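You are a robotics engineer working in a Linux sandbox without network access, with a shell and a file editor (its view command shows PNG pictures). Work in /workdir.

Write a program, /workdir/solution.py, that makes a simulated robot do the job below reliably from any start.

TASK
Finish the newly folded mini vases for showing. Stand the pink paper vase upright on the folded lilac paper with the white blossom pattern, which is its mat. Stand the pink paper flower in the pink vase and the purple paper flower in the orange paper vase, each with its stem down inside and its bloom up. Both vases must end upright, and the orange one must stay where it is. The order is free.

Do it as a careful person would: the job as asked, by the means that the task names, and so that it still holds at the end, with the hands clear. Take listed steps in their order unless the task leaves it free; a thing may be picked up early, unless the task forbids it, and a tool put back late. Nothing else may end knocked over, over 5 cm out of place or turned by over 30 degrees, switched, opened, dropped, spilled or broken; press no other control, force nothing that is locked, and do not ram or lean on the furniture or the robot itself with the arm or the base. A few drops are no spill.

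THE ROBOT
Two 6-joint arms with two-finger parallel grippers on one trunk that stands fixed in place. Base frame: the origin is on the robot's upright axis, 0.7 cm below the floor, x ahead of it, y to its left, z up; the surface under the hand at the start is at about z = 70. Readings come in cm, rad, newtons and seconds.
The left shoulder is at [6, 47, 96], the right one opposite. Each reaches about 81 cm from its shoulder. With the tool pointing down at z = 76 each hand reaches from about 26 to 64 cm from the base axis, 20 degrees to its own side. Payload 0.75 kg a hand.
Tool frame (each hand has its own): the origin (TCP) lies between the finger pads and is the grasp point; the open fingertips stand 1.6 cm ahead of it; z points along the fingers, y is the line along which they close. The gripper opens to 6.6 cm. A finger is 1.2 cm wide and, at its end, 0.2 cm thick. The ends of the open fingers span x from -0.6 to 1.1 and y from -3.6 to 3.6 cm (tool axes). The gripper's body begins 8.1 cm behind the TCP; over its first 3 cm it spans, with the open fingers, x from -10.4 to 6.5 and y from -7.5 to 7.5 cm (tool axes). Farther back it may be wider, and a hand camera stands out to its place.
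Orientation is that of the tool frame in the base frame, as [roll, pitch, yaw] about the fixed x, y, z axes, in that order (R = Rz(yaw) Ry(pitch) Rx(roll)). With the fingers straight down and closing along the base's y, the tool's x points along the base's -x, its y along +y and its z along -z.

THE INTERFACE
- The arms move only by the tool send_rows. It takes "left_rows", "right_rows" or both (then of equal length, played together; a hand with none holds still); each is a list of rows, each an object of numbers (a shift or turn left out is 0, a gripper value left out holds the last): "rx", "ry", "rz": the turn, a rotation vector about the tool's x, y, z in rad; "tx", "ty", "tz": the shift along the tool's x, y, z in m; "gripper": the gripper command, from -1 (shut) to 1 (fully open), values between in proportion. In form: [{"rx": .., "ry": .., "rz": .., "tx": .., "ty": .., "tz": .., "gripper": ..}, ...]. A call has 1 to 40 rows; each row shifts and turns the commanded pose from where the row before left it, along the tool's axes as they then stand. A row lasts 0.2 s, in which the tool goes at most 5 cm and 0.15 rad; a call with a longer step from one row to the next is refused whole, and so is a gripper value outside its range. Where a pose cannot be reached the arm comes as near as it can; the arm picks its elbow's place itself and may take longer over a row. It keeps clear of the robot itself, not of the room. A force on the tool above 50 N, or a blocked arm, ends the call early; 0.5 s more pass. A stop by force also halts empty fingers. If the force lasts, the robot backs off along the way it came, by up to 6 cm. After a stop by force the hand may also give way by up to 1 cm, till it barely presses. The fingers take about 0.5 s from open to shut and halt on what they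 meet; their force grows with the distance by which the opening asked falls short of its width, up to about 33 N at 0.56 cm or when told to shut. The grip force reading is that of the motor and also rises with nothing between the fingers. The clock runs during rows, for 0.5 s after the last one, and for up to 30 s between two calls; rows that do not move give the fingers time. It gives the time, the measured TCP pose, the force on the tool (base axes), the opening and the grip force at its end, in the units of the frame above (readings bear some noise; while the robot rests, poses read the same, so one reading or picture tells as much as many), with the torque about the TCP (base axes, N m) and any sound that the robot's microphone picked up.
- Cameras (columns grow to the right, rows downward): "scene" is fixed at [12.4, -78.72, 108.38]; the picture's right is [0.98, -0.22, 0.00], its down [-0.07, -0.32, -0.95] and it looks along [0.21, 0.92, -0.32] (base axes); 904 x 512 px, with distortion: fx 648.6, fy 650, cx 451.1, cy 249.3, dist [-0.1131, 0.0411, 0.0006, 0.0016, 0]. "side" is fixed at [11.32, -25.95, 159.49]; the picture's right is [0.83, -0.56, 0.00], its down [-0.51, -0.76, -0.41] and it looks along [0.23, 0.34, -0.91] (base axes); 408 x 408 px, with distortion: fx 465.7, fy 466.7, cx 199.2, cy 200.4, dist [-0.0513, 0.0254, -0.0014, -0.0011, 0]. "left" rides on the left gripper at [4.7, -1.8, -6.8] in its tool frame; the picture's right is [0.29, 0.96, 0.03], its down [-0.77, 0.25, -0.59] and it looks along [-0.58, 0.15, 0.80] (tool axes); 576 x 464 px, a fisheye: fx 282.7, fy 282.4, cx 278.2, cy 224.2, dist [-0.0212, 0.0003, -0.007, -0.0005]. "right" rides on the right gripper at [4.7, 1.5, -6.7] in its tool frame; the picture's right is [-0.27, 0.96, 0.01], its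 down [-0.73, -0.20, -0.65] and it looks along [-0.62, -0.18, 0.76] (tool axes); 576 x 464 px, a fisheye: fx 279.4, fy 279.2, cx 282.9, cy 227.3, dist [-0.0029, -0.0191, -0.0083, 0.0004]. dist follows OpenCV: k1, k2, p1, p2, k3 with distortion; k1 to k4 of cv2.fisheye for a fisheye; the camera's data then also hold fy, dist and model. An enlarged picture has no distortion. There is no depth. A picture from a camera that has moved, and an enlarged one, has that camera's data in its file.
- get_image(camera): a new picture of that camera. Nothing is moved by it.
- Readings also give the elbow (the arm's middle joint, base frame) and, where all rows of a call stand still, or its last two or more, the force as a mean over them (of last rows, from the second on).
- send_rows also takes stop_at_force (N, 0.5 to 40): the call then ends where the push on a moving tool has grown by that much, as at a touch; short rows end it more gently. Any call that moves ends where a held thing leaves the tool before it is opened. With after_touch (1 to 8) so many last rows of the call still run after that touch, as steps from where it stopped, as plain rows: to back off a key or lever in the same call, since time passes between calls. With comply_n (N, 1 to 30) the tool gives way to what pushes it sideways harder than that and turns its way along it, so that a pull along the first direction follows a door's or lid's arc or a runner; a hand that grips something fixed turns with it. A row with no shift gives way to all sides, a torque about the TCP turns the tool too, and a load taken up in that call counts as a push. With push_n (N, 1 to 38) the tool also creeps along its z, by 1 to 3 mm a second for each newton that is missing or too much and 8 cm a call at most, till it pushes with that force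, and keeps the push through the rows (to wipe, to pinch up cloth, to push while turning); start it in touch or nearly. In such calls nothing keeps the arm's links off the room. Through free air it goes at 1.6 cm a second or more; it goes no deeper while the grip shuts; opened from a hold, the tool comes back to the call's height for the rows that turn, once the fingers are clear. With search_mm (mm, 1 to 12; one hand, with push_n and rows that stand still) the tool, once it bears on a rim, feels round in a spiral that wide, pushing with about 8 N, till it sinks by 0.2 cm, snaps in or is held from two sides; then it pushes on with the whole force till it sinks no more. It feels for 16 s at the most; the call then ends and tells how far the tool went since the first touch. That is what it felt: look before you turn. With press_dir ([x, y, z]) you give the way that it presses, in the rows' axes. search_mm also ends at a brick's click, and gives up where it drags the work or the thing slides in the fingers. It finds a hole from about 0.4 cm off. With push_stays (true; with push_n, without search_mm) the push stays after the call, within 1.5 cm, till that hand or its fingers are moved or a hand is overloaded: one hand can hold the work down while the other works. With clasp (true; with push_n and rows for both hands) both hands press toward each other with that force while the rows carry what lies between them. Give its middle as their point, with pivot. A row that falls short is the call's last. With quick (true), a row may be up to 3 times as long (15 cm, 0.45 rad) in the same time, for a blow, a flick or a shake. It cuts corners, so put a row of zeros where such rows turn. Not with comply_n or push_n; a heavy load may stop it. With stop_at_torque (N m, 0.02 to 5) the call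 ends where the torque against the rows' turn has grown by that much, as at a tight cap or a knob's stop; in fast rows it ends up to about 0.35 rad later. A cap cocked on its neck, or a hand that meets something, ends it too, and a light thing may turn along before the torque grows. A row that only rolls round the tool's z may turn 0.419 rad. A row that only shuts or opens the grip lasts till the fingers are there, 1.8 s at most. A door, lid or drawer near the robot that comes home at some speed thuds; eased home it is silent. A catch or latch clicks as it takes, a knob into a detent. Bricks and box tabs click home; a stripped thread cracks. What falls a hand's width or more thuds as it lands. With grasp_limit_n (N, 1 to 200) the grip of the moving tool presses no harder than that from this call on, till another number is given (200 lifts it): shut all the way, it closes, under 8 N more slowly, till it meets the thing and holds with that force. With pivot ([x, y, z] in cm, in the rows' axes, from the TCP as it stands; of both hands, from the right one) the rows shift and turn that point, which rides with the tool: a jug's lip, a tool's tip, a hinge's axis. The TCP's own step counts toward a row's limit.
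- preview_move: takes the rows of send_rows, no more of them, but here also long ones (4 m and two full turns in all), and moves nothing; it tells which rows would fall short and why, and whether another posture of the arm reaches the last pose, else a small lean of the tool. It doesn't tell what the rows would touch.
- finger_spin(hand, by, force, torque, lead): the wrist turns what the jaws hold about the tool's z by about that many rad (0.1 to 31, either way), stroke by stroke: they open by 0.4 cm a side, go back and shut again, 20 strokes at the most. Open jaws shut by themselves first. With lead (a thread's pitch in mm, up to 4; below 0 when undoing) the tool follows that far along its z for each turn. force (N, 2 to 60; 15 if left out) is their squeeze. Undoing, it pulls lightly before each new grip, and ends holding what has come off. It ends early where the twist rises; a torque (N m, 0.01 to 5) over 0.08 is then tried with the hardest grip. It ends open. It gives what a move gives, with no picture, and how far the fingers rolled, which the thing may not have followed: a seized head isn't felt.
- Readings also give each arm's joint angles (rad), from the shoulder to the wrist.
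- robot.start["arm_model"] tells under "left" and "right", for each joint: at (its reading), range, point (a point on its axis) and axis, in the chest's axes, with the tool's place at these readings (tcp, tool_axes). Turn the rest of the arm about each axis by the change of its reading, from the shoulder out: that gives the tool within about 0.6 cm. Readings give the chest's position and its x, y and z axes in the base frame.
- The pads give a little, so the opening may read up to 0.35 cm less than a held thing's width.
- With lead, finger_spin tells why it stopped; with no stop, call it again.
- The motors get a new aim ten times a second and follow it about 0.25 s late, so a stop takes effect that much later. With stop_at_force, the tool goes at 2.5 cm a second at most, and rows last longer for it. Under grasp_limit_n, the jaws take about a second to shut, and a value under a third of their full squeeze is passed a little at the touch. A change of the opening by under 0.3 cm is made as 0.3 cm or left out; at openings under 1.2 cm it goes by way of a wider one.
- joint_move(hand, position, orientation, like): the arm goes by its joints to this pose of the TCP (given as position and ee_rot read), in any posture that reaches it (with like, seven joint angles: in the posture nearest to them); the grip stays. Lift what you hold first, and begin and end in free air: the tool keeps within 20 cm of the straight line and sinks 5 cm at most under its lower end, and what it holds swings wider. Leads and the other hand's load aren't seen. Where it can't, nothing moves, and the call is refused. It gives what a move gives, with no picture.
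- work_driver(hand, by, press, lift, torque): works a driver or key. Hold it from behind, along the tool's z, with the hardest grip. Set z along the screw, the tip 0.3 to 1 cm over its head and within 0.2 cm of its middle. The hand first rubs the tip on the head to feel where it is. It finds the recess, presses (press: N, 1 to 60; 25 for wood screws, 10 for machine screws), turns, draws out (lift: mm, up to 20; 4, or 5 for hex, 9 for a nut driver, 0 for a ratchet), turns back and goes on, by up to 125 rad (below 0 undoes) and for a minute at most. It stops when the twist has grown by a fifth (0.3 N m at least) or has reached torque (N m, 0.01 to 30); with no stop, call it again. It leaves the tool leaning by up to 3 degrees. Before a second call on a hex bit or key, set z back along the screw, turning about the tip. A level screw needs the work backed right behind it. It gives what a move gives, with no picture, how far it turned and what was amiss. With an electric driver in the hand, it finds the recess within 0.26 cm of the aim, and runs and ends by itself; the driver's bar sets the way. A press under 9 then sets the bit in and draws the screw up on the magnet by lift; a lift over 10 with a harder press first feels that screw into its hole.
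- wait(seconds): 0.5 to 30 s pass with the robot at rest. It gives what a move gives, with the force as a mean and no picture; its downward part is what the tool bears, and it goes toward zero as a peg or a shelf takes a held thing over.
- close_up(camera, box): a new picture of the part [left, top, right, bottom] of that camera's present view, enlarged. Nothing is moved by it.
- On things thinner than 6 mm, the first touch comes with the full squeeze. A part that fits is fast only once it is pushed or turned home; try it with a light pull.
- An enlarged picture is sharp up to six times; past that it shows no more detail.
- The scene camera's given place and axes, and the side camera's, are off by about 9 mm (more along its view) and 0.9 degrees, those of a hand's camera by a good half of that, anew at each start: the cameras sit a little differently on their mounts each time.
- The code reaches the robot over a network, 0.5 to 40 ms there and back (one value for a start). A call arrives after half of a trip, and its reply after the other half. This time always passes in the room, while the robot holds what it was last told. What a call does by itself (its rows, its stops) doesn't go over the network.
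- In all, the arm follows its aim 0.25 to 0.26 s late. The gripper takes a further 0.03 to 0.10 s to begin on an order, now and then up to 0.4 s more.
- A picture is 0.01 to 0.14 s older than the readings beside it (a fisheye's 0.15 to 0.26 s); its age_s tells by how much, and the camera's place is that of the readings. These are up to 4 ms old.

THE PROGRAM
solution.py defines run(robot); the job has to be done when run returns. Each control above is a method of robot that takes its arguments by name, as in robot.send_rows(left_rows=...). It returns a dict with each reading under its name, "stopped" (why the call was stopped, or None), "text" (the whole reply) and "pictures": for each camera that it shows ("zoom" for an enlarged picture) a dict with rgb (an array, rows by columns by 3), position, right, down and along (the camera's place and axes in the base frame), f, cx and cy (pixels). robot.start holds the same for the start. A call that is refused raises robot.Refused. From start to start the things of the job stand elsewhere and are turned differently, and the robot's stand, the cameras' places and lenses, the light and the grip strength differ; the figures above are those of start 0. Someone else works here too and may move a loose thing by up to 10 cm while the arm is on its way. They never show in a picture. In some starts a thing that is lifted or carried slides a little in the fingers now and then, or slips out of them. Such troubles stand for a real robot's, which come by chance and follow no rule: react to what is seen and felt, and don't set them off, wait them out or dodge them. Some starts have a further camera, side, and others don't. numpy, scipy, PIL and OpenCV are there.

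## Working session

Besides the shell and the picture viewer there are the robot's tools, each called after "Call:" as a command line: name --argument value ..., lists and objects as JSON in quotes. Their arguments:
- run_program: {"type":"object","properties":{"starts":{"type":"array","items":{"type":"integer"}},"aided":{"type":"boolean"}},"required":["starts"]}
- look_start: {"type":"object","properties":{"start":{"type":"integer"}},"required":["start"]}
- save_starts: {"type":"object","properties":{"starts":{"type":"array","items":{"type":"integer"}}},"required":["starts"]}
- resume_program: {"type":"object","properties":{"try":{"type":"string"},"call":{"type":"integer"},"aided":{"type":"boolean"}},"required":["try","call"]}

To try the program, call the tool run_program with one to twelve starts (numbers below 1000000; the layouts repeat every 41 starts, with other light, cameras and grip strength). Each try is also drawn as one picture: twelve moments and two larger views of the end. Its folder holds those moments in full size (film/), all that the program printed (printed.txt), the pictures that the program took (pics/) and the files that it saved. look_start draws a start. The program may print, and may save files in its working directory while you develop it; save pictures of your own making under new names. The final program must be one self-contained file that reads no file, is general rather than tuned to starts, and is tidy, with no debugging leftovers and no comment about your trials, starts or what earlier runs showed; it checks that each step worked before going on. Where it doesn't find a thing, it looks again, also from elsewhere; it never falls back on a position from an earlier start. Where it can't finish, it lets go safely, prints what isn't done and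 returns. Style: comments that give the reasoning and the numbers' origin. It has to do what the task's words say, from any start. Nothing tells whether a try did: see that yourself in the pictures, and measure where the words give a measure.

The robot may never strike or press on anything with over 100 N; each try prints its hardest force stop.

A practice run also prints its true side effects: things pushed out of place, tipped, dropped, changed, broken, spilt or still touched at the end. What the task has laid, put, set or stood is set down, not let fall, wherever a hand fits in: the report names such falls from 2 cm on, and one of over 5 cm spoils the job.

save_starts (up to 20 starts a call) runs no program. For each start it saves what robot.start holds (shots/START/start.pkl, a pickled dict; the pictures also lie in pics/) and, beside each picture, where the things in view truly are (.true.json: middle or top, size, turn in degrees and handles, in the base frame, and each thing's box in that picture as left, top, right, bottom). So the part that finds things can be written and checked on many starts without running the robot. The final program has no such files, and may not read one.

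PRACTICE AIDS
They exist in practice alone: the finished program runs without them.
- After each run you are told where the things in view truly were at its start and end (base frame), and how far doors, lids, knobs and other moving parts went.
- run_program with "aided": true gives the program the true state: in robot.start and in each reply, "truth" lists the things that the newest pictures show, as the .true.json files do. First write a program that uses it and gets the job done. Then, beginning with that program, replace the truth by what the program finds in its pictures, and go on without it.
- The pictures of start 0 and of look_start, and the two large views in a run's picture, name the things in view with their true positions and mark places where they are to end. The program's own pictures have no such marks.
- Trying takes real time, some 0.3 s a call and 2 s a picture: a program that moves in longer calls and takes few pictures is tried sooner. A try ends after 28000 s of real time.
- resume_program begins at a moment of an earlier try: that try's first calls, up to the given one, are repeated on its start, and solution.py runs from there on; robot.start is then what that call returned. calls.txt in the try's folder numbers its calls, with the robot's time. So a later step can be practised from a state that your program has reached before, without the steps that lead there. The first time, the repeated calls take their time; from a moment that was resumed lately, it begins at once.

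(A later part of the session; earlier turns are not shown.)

View /workdir/pics/a.png

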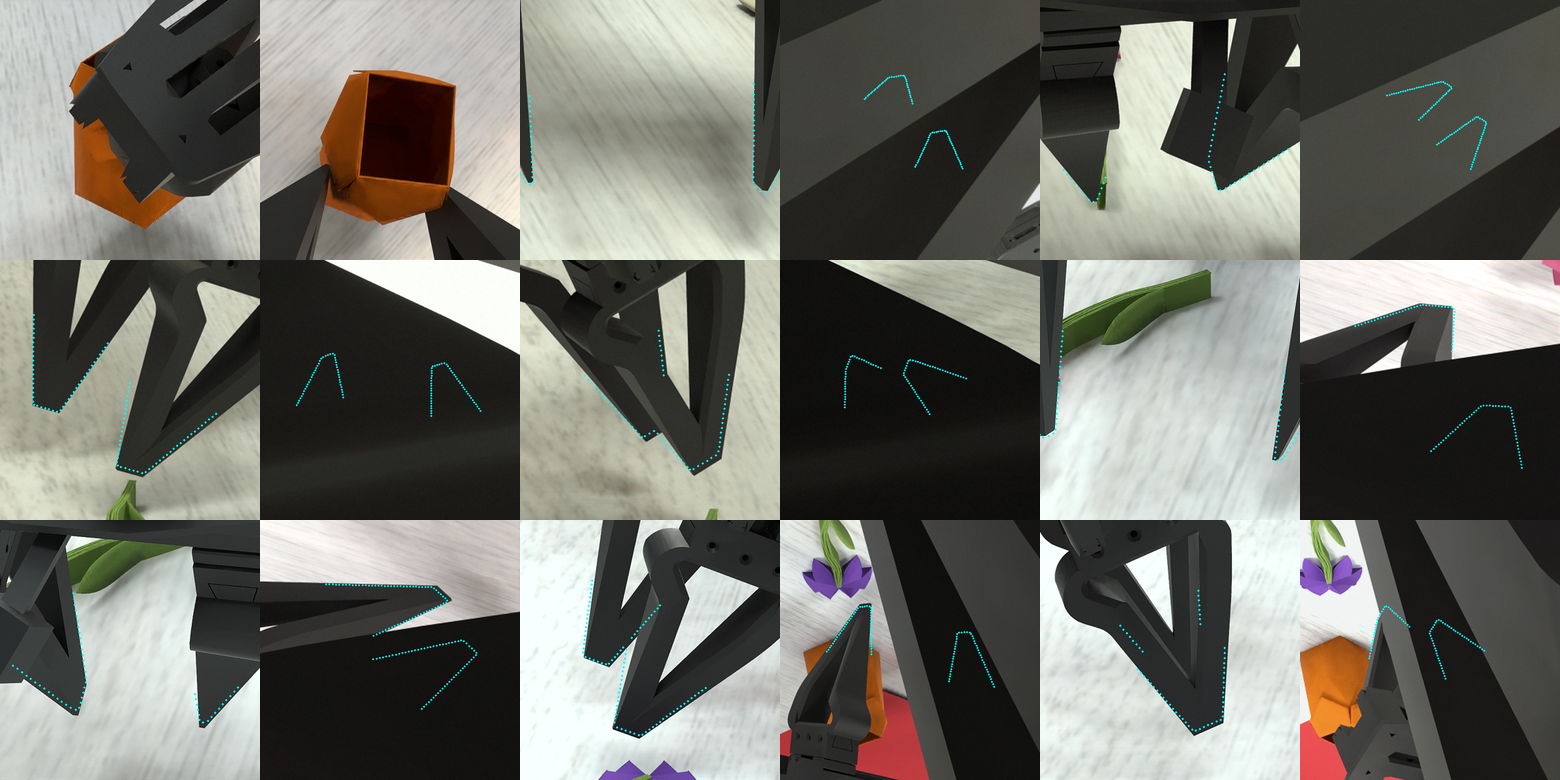

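```bash
cd /workdir && wc -l src/*.py dev/*.py && cat dev/mk.sh && cat src/1_geometry.py
```

```text
   161 src/1_geometry.py
   206 src/2_vision.py
   155 src/3_estimate.py
   177 src/4_arm.py
   279 src/5_scene.py
   241 src/6_plan.py
   114 src/7_job.py
    26 dev/an3.py
    35 dev/an4.py
    27 dev/base0.py
    37 dev/col.py
    80 dev/eng0.py
    50 dev/exp1.py
    73 dev/exp2.py
    29 dev/fing.py
    29 dev/fing2.py
    29 dev/fing3.py
    11 dev/herr.py
    21 dev/herr2.py
   107 dev/hook.py
    20 dev/kin0.py
    11 dev/lay.py
    21 dev/mat0.py
     8 dev/mont.py
     8 dev/ov.py
    35 dev/plan0.py
    25 dev/rect.py
     9 dev/s2.py
    77 dev/shape.py
  1333 dev/sol.py
    18 dev/summ.py
  3452 total
#!/bin/bash
# usage: mk.sh [hook files...]
cd /workdir
cat src/*.py | sed -e :a -e '/^\n*$/{$d;N;ba' -e '}' > dev/sol.py
cat dev/sol.py "$@" > solution.py
python -m py_compile solution.py && wc -l dev/sol.py
"""Stand the pink paper vase on its mat, and a paper flower in each of the two vases.

A vase's mouth leaves a flower some 3 mm of room, while the hands are read up to 2 cm wrong. So
the program fits outline models of the things to enlarged pictures, and solves from all of these
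sightings together for the things' places and for the errors of the cameras and the arms. A flower
is taken with the hand leaning over its bloom: once the stem hangs down, the hand still points a
little downward and stays off the table. What no arm can bring to its goal in one grip is first
set down somewhere handier.

Lengths are in cm and angles in rad. Poses are 4 x 4 matrices; most helpers also take stacks.
"""
import itertools
from collections import namedtuple

import cv2
import numpy as np
from scipy.spatial import cKDTree
from scipy.spatial.transform import Rotation

X, Y, Z = np.eye(3)


class Setback(Exception):
    """A step did not work. The job goes on with a fresh look at the table."""


# ---------------------------------------------------------------------------------------------
# Poses
# ---------------------------------------------------------------------------------------------

def shift(offset):
    offset = np.asarray(offset, float)
    pose = np.tile(np.eye(4), offset.shape[:-1] + (1, 1))
    pose[..., :3, 3] = offset
    return pose


def turn(axis, angle=1.0):
    """The turn by the rotation vector axis * angle."""
    vector = np.asarray(axis, float) * np.asarray(angle, float)[..., None]
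    pose = shift(np.zeros_like(vector))
    matrix = Rotation.from_rotvec(vector.reshape(-1, 3)).as_matrix()
    pose[..., :3, :3] = matrix.reshape(vector.shape + (3,))
    return pose


def origin(pose):
    return pose[..., :3, 3]


def inverse(pose):
    return np.linalg.inv(pose)


def carried(pose, points):
    """Points of a pose's own frame, in the frame that the pose is given in."""
    return np.atleast_2d(points) @ pose[..., :3, :3].swapaxes(-1, -2) + origin(pose)[..., None, :]


def nudged(pose, change):
    """The pose shifted by change[:3] and turned about its own origin by change[3:]."""
    at = origin(pose)
    return shift(at + change[..., :3]) @ turn(change[..., 3:]) @ shift(-at) @ pose


def difference(pose, base):
    """The change that nudges base into pose."""
    matrix = pose[..., :3, :3] @ base[..., :3, :3].swapaxes(-1, -2)
    vector = Rotation.from_matrix(matrix.reshape(-1, 3, 3)).as_rotvec().reshape(matrix.shape[:-1])
    return np.concatenate([origin(pose) - origin(base), vector], -1)


def length(vectors):
    return np.linalg.norm(vectors, axis=-1)


def unit(vectors):
    return vectors / length(vectors)[..., None]


def ramp(value, zero, one):
    return np.clip((value - zero) / (one - zero), 0, 1)


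def circle(steps):
    return np.arange(steps) * 2 * np.pi / steps


# ---------------------------------------------------------------------------------------------
# Shapes. The figures are the things' proportions, measured from their outlines, for a flower
# 10 cm long. Vases and flowers share one scale, which is found from the pictures.
# ---------------------------------------------------------------------------------------------

VASE_HEIGHT = 5.33
VASE_RADIUS = 2.17          # to the belly and the flaps' tips, across the faces
STEM_END = -4.98            # a flower's x runs from the stem's end to the bloom, its y to the leaf
STEM_DEPTH = 0.93           # the stem is a strip that stands on its edge
FINGERTIP = np.array([0.32, 0.0, 1.6])      # middle of the fingers' end edges, in the tool frame
TIP_WIDTH = 0.98
FULL_GAP = 6.6


class Shape:
    """Convex parts, each with the name of the mask that it shows in ("own": its own colour)."""

    def __init__(self, parts, shows=lambda points: np.ones(len(points), bool)):
        self.points = np.concatenate([points for points, _ in parts])
        ends = np.cumsum([len(points) for points, _ in parts])
        self.parts = [(np.arange(end - len(points), end), mask)
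                      for end, (points, mask) in zip(ends, parts)]
        self.shows = shows      # tells real edges from those where the model is cut off
        self.middle = (self.points.min(0) + self.points.max(0)) / 2
        coloured = np.concatenate([points for points, mask in parts if mask != "green"])
        self.coloured_middle = (coloured.min(0) + coloured.max(0)) / 2


def vase_shape():
    """A square foot, a belly, four flaps and the dark square of the mouth; z is its axis."""
    quarters = turn(Z, circle(4))
    body = [(1.65, 1.65, 0), (2.155, 0.1, 1.29), (2.155, -0.1, 1.29), (1.515, 1.23, 4.68),
            (1.515, -1.23, 4.68), (1.18, 1.18, VASE_HEIGHT)]
    flap = [(1.18, 1.18, VASE_HEIGHT), (1.18, -1.18, VASE_HEIGHT), (1.57, 1.45, 4.39),
            (1.57, -1.45, 4.39), (VASE_RADIUS, 0, 3.52)]
    return Shape([(carried(quarters, body).reshape(-1, 3), "own"),
                  (carried(quarters, (1.12, 1.12, VASE_HEIGHT)).reshape(-1, 3), "mouth")]
                 + [(points, "own") for points in carried(quarters, flap)])


def flower_parts():
    """A wavy stem, a leaf and seven petals, lying on z = 0."""
    stem = [[(x, y + side * half, z) for side in (-1, 1) for z in (low, high)]
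            for x, y, half, low, high in (
                (STEM_END, 0.02, 0.10, 0.02, 0.93), (-4.0, -0.09, 0.13, 0.02, 0.93),
                (-3.2, -0.20, 0.15, 0.02, 0.92), (-2.2, -0.44, 0.17, 0.02, 0.92),
                (-1.2, -0.44, 0.19, 0.02, 0.92), (-0.2, -0.38, 0.20, 0.03, 0.93),
                (0.6, -0.20, 0.22, 0.04, 0.93), (1.4, 0.0, 0.21, 0.09, 0.97),
                (3.13, 0.0, 0.19, 0.20, 1.05))]
    leaf = [(x, y + side, z + edge * half) for side in (-0.015, 0.015) for edge in (-1, 1)
            for x, y, z, half in ((-3.27, -0.10, 0.46, 0.45), (-1.98, 0.37, 0.54, 0.43),
                                  (-0.86, 0.79, 0.60, 0.39), (-0.06, 1.08, 0.65, 0.02))]
    petal = [(0, 0, 1.14), (0, 0, 0), (1.94, 0, 0), (1.77, 0.37, 0.43), (1.77, -0.37, 0.43),
             (1.33, 0.61, 0.94), (1.33, -0.61, 0.94)]
    petals = carried(shift(3.09 * X) @ turn(Z, 0.831 * np.arange(-3, 4)), petal)
    return ([(np.array(a + b), "green") for a, b in zip(stem, stem[1:])]
            + [(np.array(leaf), "green")] + [(points, "own") for points in petals])


def finger_shape(gap):
    """The last 3 cm of both fingers, in the tool frame."""
    corners = [(-0.17, 0, 1.6), (0.81, 0, 1.6), (-0.17, 0.17, 1.6), (0.81, 0.17, 1.6),
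               (-1.25, 0.29, -1.5), (1.72, 0.29, -1.5), (-1.25, 1.57, -1.5), (1.42, 1.57, -1.5)]
    return Shape([(np.array([(x, side * (gap / 2 + y), z) for x, y, z in corners]), "finger")
                  for side in (-1, 1)], shows=lambda points: points[:, 2] > -1.2)


VASE = vase_shape()
FLOWER = Shape(flower_parts())
FLOWER_TOP = Shape([part for part in flower_parts() if part[0][:, 0].min() > -0.5],
                   shows=lambda points: points[:, 0] > 0.4)     # what stands out of a vase
```

```bash
cd /workdir && cat src/2_vision.py src/3_estimate.py
```

```text
# ---------------------------------------------------------------------------------------------
# Pictures and outline fitting
# ---------------------------------------------------------------------------------------------

# Hue (degrees), its half range and the least saturation of each paper, with the table as white.
# The ranges end short of the red (about 4), yellow (53) and lilac (-59) things around.
COLOURS = {"pink": (-21, 20, 0.24), "purple": (-95, 22, 0.27), "orange": (28, 14, 0.45),
           "green": (86, 28, 0.24)}


class Picture:
    def __init__(self, data):
        self.data = data
        self.focal = np.array([data["f"], data.get("fy", data["f"])])
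        self.centre = np.array([data["cx"], data["cy"]])
        self.size = np.array(data["rgb"].shape[1::-1])
        rgb = cv2.GaussianBlur(data["rgb"].astype(np.float32), (0, 0), 0.8)
        self.rgb = rgb / self.table_colour(rgb[::4, ::4].reshape(-1, 3))
        self.hue, self.saturation, self.value = cv2.split(cv2.cvtColor(self.rgb, cv2.COLOR_RGB2HSV))
        self.masks = {}

    @staticmethod
    def table_colour(pixels):
        """The table is the bright, nearly grey surface: dividing by it removes the colour cast."""
        high, low = pixels.max(1), pixels.min(1)
        grey = (high - low < 0.3 * high) & (high > 0.4 * np.percentile(high, 97))
        unclipped = grey & (high < 250)
        if unclipped.sum() > 0.3 * grey.sum():
            grey = unclipped
        if not grey.any():
            return np.float32(200)
        return np.median(pixels[grey & (high >= np.median(high[grey]))], 0)

    def mask(self, name):
        """How much each pixel belongs to a class, from 0 to 1."""
        if name not in self.masks:
            if name == "robot":
                mask = ramp(self.value, 0.5, 0.35) * ramp(self.saturation, 0.4, 0.3)
            elif name == "finger":
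                mask = ramp(self.value, 0.7, 0.3)
            elif name == "mouth":
                mask = ramp(self.value, 0.55, 0.2) * ramp(self.saturation, 0.15, 0.3)
            else:
                hue, spread, least = COLOURS[name]
                away = np.abs((self.hue - hue + 180) % 360 - 180)
                mask = (ramp(away, spread + 4, spread - 4) * ramp(self.value, 0.04, 0.08)
                        * ramp(self.saturation, least - 0.08, least + 0.08))
            self.masks[name] = mask.astype(np.float32)
        return self.masks[name]

    def project(self, points):
        """Pixels of points in the camera's frame (x right, y down, z along)."""
        flat = points[..., :2] / np.maximum(points[..., 2:], 0.1)
        model, k = self.data.get("model"), self.data.get("dist")
        if model == "fisheye":
            aside = length(points[..., :2])[..., None] + 1e-9
            angle = np.minimum(np.arctan2(aside, points[..., 2:]), 1.4)
            flat = points[..., :2] / aside * angle * np.polyval([*k[::-1], 1], angle ** 2)
        elif model:
            flat = flat * np.polyval([k[1], k[0], 1], length(flat)[..., None] ** 2)
        return flat * self.focal + self.centre

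    def ray(self, pixel):
        """The direction, in the camera's frame, that a pixel of a whole picture looks in."""
        flat = ((np.asarray(pixel) - self.centre) / self.focal).reshape(1, 1, 2)
        lens = cv2.fisheye if self.data.get("model") == "fisheye" else cv2
        dist = np.array(self.data.get("dist", [0.0] * 4), float)
        return unit(np.append(lens.undistortPoints(flat, np.eye(3), dist).ravel(), 1))

    def holds(self, pixels, border=0):
        return ((pixels >= border) & (pixels <= self.size - 1 - border)).all(-1)


def sampled(image, pixels):
    return cv2.remap(image, pixels.astype(np.float32), None, cv2.INTER_LINEAR,
                     borderMode=cv2.BORDER_REPLICATE)


def paint_hull(canvas, pixels):
    hull = cv2.convexHull(np.round(np.clip(pixels, -4000, 4000) * 8).astype(np.int32))
    cv2.fillConvexPoly(canvas, hull, 1, shift=3)


# pose: the thing in the camera's frame; information: inverse covariance of a nudge of it;
# seen: share of the outline that lies on an edge; match: the same, of what the robot doesn't hide.
Fit = namedtuple("Fit", "pose information seen match")


class OutlineFitter:
    """Fits one shape to one enlarged picture."""

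    def __init__(self, picture, shape, colour, scale):
        self.picture, self.shape, self.scale = picture, shape, scale
        self.parts = [(index, colour if mask == "own" else mask) for index, mask in shape.parts]

    def points(self, pose):
        return carried(pose, self.shape.points * self.scale)

    def pixels_per_cm(self, pose):
        depth = carried(pose, self.shape.middle * self.scale)[0, 2]
        return self.picture.focal[0] / max(depth, 1.0)

    def slide(self, pose, slack):
        """Shift the pose across the view to where its area covers its colours best."""
        picture, density = self.picture, self.pixels_per_cm(pose)
        zoom = min(1.0, 6 / density)       # 6 px a cm still show the stem
        pad = int(slack * density * zoom) + 1
        size = np.maximum(np.round(picture.size * zoom), 1).astype(int)
        pixels = picture.project(self.points(pose)) * size / picture.size + pad
        hidden = cv2.resize(picture.mask("robot"), size, interpolation=cv2.INTER_AREA)
        score = 0
        for name in sorted({name for _, name in self.parts} - {"mouth"}):
            area = np.zeros(size[::-1] + 2 * pad, np.float32)
            for index, mask in self.parts:
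                if mask == name:
                    paint_hull(area, pixels[index])
            ring = cv2.dilate(area, np.ones((7, 7))) - area
            found = cv2.resize(picture.mask(name), size, interpolation=cv2.INTER_AREA)
            # Its colour inside counts for it, any other against it; the robot's black is neutral.
            inside = found - 0.5 * np.clip(1 - found - hidden, 0, 1)
            score = (score + cv2.matchTemplate(area, inside, cv2.TM_CCORR)
                     - 0.6 * cv2.matchTemplate(ring, found, cv2.TM_CCORR))
        row, column = np.unravel_index(score.argmax(), score.shape)
        offset = np.array([pad - column, pad - row, 0]) / zoom / density
        return score.max() / zoom ** 2, shift(offset) @ pose

    def outline(self, pose):
        """Points every 1.5 mm round the outline: own place, outward normal in the picture, mask."""
        picture = self.picture
        corners = picture.project(self.points(pose))
        covered = np.zeros(picture.size[::-1], np.uint8)
        edges = []
        for index, mask in self.parts:
            hull = index[cv2.convexHull(corners[index].astype(np.float32), returnPoints=False)[:, 0]]
            edges += [(a, b, mask) for a, b in zip(hull, np.roll(hull, -1))]
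            if mask != "mouth":
                paint_hull(covered, corners[hull])
        first, last, masks = map(np.array, zip(*edges))
        along = corners[last] - corners[first]
        counts = np.round(length(along) / (0.15 * self.pixels_per_cm(pose))).clip(0, 60).astype(int)
        edge = np.repeat(np.arange(len(edges)), counts)
        share = np.concatenate([(np.arange(n) + 0.5) / max(n, 1) for n in counts])[:, None]
        own = self.shape.points[first[edge]] * (1 - share) + self.shape.points[last[edge]] * share
        normals = unit(along[edge, ::-1] * (1, -1))
        beside = np.round(picture.project(carried(pose, own * self.scale)) + 2 * normals)
        column, row = beside.clip(0, picture.size - 1).astype(int).T
        free = (covered[row, column] == 0) | (masks[edge] == "mouth") | ~picture.holds(beside)
        keep = free & self.shape.shows(own)
        return own[keep] * self.scale, normals[keep], masks[edge][keep]

    def edges_near(self, pixels, normals, masks, reach):
        """Along each normal, where the mask ends: that pixel, whether it does, whether in view."""
        steps = np.arange(-17, 18) * max(reach / 14, 0.7)
        lines = pixels[:, None] + steps[:, None] * normals[:, None]
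        profile = np.zeros(lines.shape[:2], np.float32)
        for name in set(masks):
            profile[masks == name] = sampled(self.picture.mask(name), lines[masks == name])
        robot = sampled(self.picture.mask("robot"), lines) * (masks != "finger")[:, None]
        between = ((steps[1:] + steps[:-1]) / 2).astype(np.float32)
        window = np.array([[0.5, 0.9, 1, 0.9, 0.5]], np.float32)
        drop = cv2.filter2D(-np.diff(profile), -1, window)
        moment = cv2.filter2D(-np.diff(profile) * between, -1, window)
        best = (drop * np.exp(-0.5 * (between / max(reach, 2)) ** 2))[:, 2:-3].argmax(1) + 2
        each = np.arange(len(best))
        offset = moment[each, best] / np.maximum(drop[each, best], 1e-3)
        inside = self.picture.holds(pixels, border=3)
        # An edge against the robot may be the robot's own, so it is left out.
        found = inside & (drop[each, best] > 0.45) & (robot[each, best + 3] < 0.5)
        return pixels + offset[:, None] * normals, found, inside & (robot[:, 20] < 0.5)

    def refine(self, guess):
        """Pull the outline onto the edges, searching ever less far; None if it finds too few."""
        pose = guess
        # A weak pull to the guess steadies what one view cannot tell: depth and tilt.
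        leash = 1 / np.array([2, 2, 1 + 0.1 * guess[2, 3], 0.15, 0.15, 0.15]) ** 2
        for reach in (0.6, 0.5, 0.4, 0.3, 0.2, 0.15, 0.1, 0.1):
            own, normals, masks = self.outline(pose)
            if len(own) < 20:
                return None
            density = self.pixels_per_cm(pose)
            pixels = self.picture.project(carried(pose, own))
            edges, found, in_view = self.edges_near(pixels, normals, masks, reach * density)
            if found.sum() < 20:
                return None
            noise = max(0.05, reach / 2, 1 / density)
            for _ in range(3):
                points = carried(pose, own)
                pixels = self.picture.project(points)
                miss = ((edges - pixels) * normals).sum(1) / density
                moved = self.picture.project(points + 0.01 * np.eye(3)[:, None]) - pixels
                slope = (moved * normals).sum(2).T / 0.01 / density
                slope = np.hstack([slope, np.cross(points - origin(pose), slope)])
                weight = found / (noise ** 2 + 2 * miss ** 2)
                information = slope.T @ (slope * weight[:, None])
                pull = slope.T @ (weight * miss) - leash * difference(pose, guess)
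                pose = nudged(pose, np.linalg.solve(information + np.diag(leash), pull))
        good = (found & (np.abs(miss) < max(0.07, 1 / density))).sum()
        return Fit(pose, information, good / len(own), good / max((in_view | found).sum(), 1))

    def best(self, guesses, slack):
        """The best fit from the few guesses that cover the colours best, or None."""
        slid = sorted((self.slide(guess, slack) for guess in guesses), key=lambda pair: -pair[0])
        fits = [self.refine(pose) for score, pose in slid[:3] if score > 0]
        return max((fit for fit in fits if fit), key=lambda fit: fit.seen, default=None)


# ---------------------------------------------------------------------------------------------
# One estimate of everything that is uncertain
# ---------------------------------------------------------------------------------------------

class Estimate:
    """Robust least squares over all sightings so far.

    The unknowns are the errors of cameras and arms, the table's height, the things' scale, and a
    place for each look at a thing, since it may have been moved between two looks.
    """

    def __init__(self):
        self.values, self.means, self.spreads = np.zeros((3, 0))
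        self.sightings = []
        # Only loose guesses for a table and for mini vases; the cameras settle both.
        self.table_index = self.unknowns([10.0], [75.0])
        self.scale_index = self.unknowns([0.2], [1.05])

    table = property(lambda self: self.values[self.table_index[0]])
    scale = property(lambda self: self.values[self.scale_index[0]])

    def unknowns(self, spreads, means=0.0):
        index = len(self.values) + np.arange(len(spreads))
        means = np.broadcast_to(means, len(spreads))
        self.values, self.means = np.append(self.values, means), np.append(self.means, means)
        self.spreads = np.append(self.spreads, spreads)
        return index

    def solve(self):
        for step in range(12):
            matrix = np.diag(self.spreads ** -2)
            pull = (self.means - self.values) / self.spreads ** 2
            for sighting in self.sightings:
                index = sighting.index
                trials = np.tile(self.values, (len(index) + 1, 1))
                trials[np.arange(len(index)) + 1, index] += 1e-5
                misses = sighting.miss(trials)
                slope = (misses[1:] - misses[0]).T / 1e-5
                # A new sighting is far off at first, so outliers are discounted only later.
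                trusted = step < 2 and sighting.error is None
                weight = 1.0 if trusted else 1 / (1 + misses[0] @ misses[0] / 25)
                matrix[np.ix_(index, index)] += weight * slope.T @ slope
                pull[index] -= weight * slope.T @ misses[0]
            change = np.linalg.solve(matrix, pull)
            self.values = self.values + change
            if step >= 2 and change @ pull < 0.05:
                break
        for sighting in self.sightings:
            sighting.error = length(sighting.miss(self.values))

    def add(self, sightings):
        """Take in new sightings, and return those that agree with the rest."""
        kept, before = list(sightings), self.values
        self.sightings += kept
        while kept:
            self.solve()
            worst = max(kept, key=lambda sighting: sighting.error)
            if worst.error < 7:       # standard deviations over six numbers; about 2.5 is usual
                break
            kept.remove(worst)
            self.sightings.remove(worst)
            self.values = before
            for sighting in kept:
                sighting.error = None
        return kept


class Place:
    """An unknown pose near a guess: over the table or, with a holder, in that arm's tool frame."""

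    def __init__(self, estimate, guess, spreads, holder=None):
        self.estimate, self.holder = estimate, holder
        self.guess = inverse(holder.tool()) @ guess if holder else shift(-estimate.table * Z) @ guess
        self.own_index = estimate.unknowns(spreads)
        self.index = np.append(self.own_index, holder.index if holder else estimate.table_index)

    def pose(self, values=None, joints=None):
        values = self.estimate.values if values is None else values
        frame = (self.holder.tool(joints, values) if self.holder
                 else shift(values[..., self.estimate.table_index] * Z))
        return frame @ nudged(self.guess, values[..., self.own_index])


class Sighting:
    """What one fit tells: the pose of a place in a camera's frame, up to the things' scale."""

    def __init__(self, camera, place, fit, scale=None):
        self.camera, self.place, self.fit, self.scale = camera, place, fit, scale
        self.camera_joints = camera.arm and camera.arm.joints
        self.holder_joints = place.holder and place.holder.joints
        self.scale_index = place.estimate.scale_index
        self.index = np.unique(np.concatenate([camera.index, place.index, self.scale_index]))
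        self.error = None
        # However sharp the edges: the models are good to 0.5 % in size and half a degree, and an
        # arm's joint readings to about 0.6 mm and 0.15 degrees at the hand.
        distance, ray = length(origin(fit.pose)), unit(origin(fit.pose))
        across = 0.03
        if camera.arm is not place.holder:
            across = np.hypot(0.06, 0.0025 * distance if camera.arm else 0)
        floor = np.diag([across ** 2] * 3 + [0.01 ** 2] * 3)
        floor[:3, :3] += np.outer(ray, ray) * (0.005 * distance) ** 2
        covariance = np.linalg.inv(fit.information + 1e-4 * np.eye(6)) + floor
        self.weights = np.linalg.inv(np.linalg.cholesky((covariance + covariance.T) / 2))

    def miss(self, values):
        pose = (inverse(self.camera.pose(values, self.camera_joints))
                @ self.place.pose(values, self.holder_joints))
        if self.scale:
            pose[..., :3, 3] *= self.scale / values[..., self.scale_index]
        return difference(pose, self.fit.pose) @ self.weights.T


class Camera:
    def __init__(self, robot, name, estimate, arm=None):
        self.robot, self.name, self.estimate, self.arm = robot, name, estimate, arm
        data = robot.start["pictures"][name]
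        self.lens = Picture(data)
        given = shift(data["position"])
        axes = np.column_stack([data["right"], data["down"], data["along"]])
        given[:3, :3] = Rotation.from_matrix(axes).as_matrix()
        self.mount = inverse(arm.tool()) @ given if arm else given
        # The stated errors: 9 mm and 0.9 degrees, more along the view; half that on a hand.
        self.own_index = estimate.unknowns([0.5, 0.5, 1.2] + [0.009] * 3 if arm
                                           else [0.7, 0.7, 1.5] + [0.014] * 3)
        self.index = np.append(self.own_index, arm.index) if arm else self.own_index

    def pose(self, values=None, joints=None):
        values = self.estimate.values if values is None else values
        pose = self.mount @ nudged(np.eye(4), values[..., self.own_index])
        return self.arm.tool(joints, values) @ pose if self.arm else pose

    def pixels(self, points):
        """Where points of the base frame fall in the whole picture, and whether they are in it."""
        points = carried(inverse(self.pose()), points)
        pixels = self.lens.project(points)
        # Beyond 58 degrees from its axis a fisheye's picture is black.
        return pixels, self.lens.holds(pixels) & (unit(points)[..., 2] > 0.53)

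    def picture(self):
        return Picture(self.robot.get_image(camera=self.name)["pictures"][self.name])

    def close_up(self, points, margin):
        """An enlarged picture of these points and a margin round them; None if out of view."""
        if self.pixels(points)[1].mean() < 0.3:
            return None
        sideways = margin * self.pose()[:3, :2].T
        pixels, _ = self.pixels(np.concatenate([points + side for side in (*sideways, *-sideways)]))
        low, high = pixels.min(0).clip(0, self.lens.size), pixels.max(0).clip(0, self.lens.size)
        try:
            reply = self.robot.close_up(camera=self.name, box=[float(v) for v in (*low, *high)])
        except self.robot.Refused:
            return None
        return Picture(reply["pictures"]["zoom"])
```

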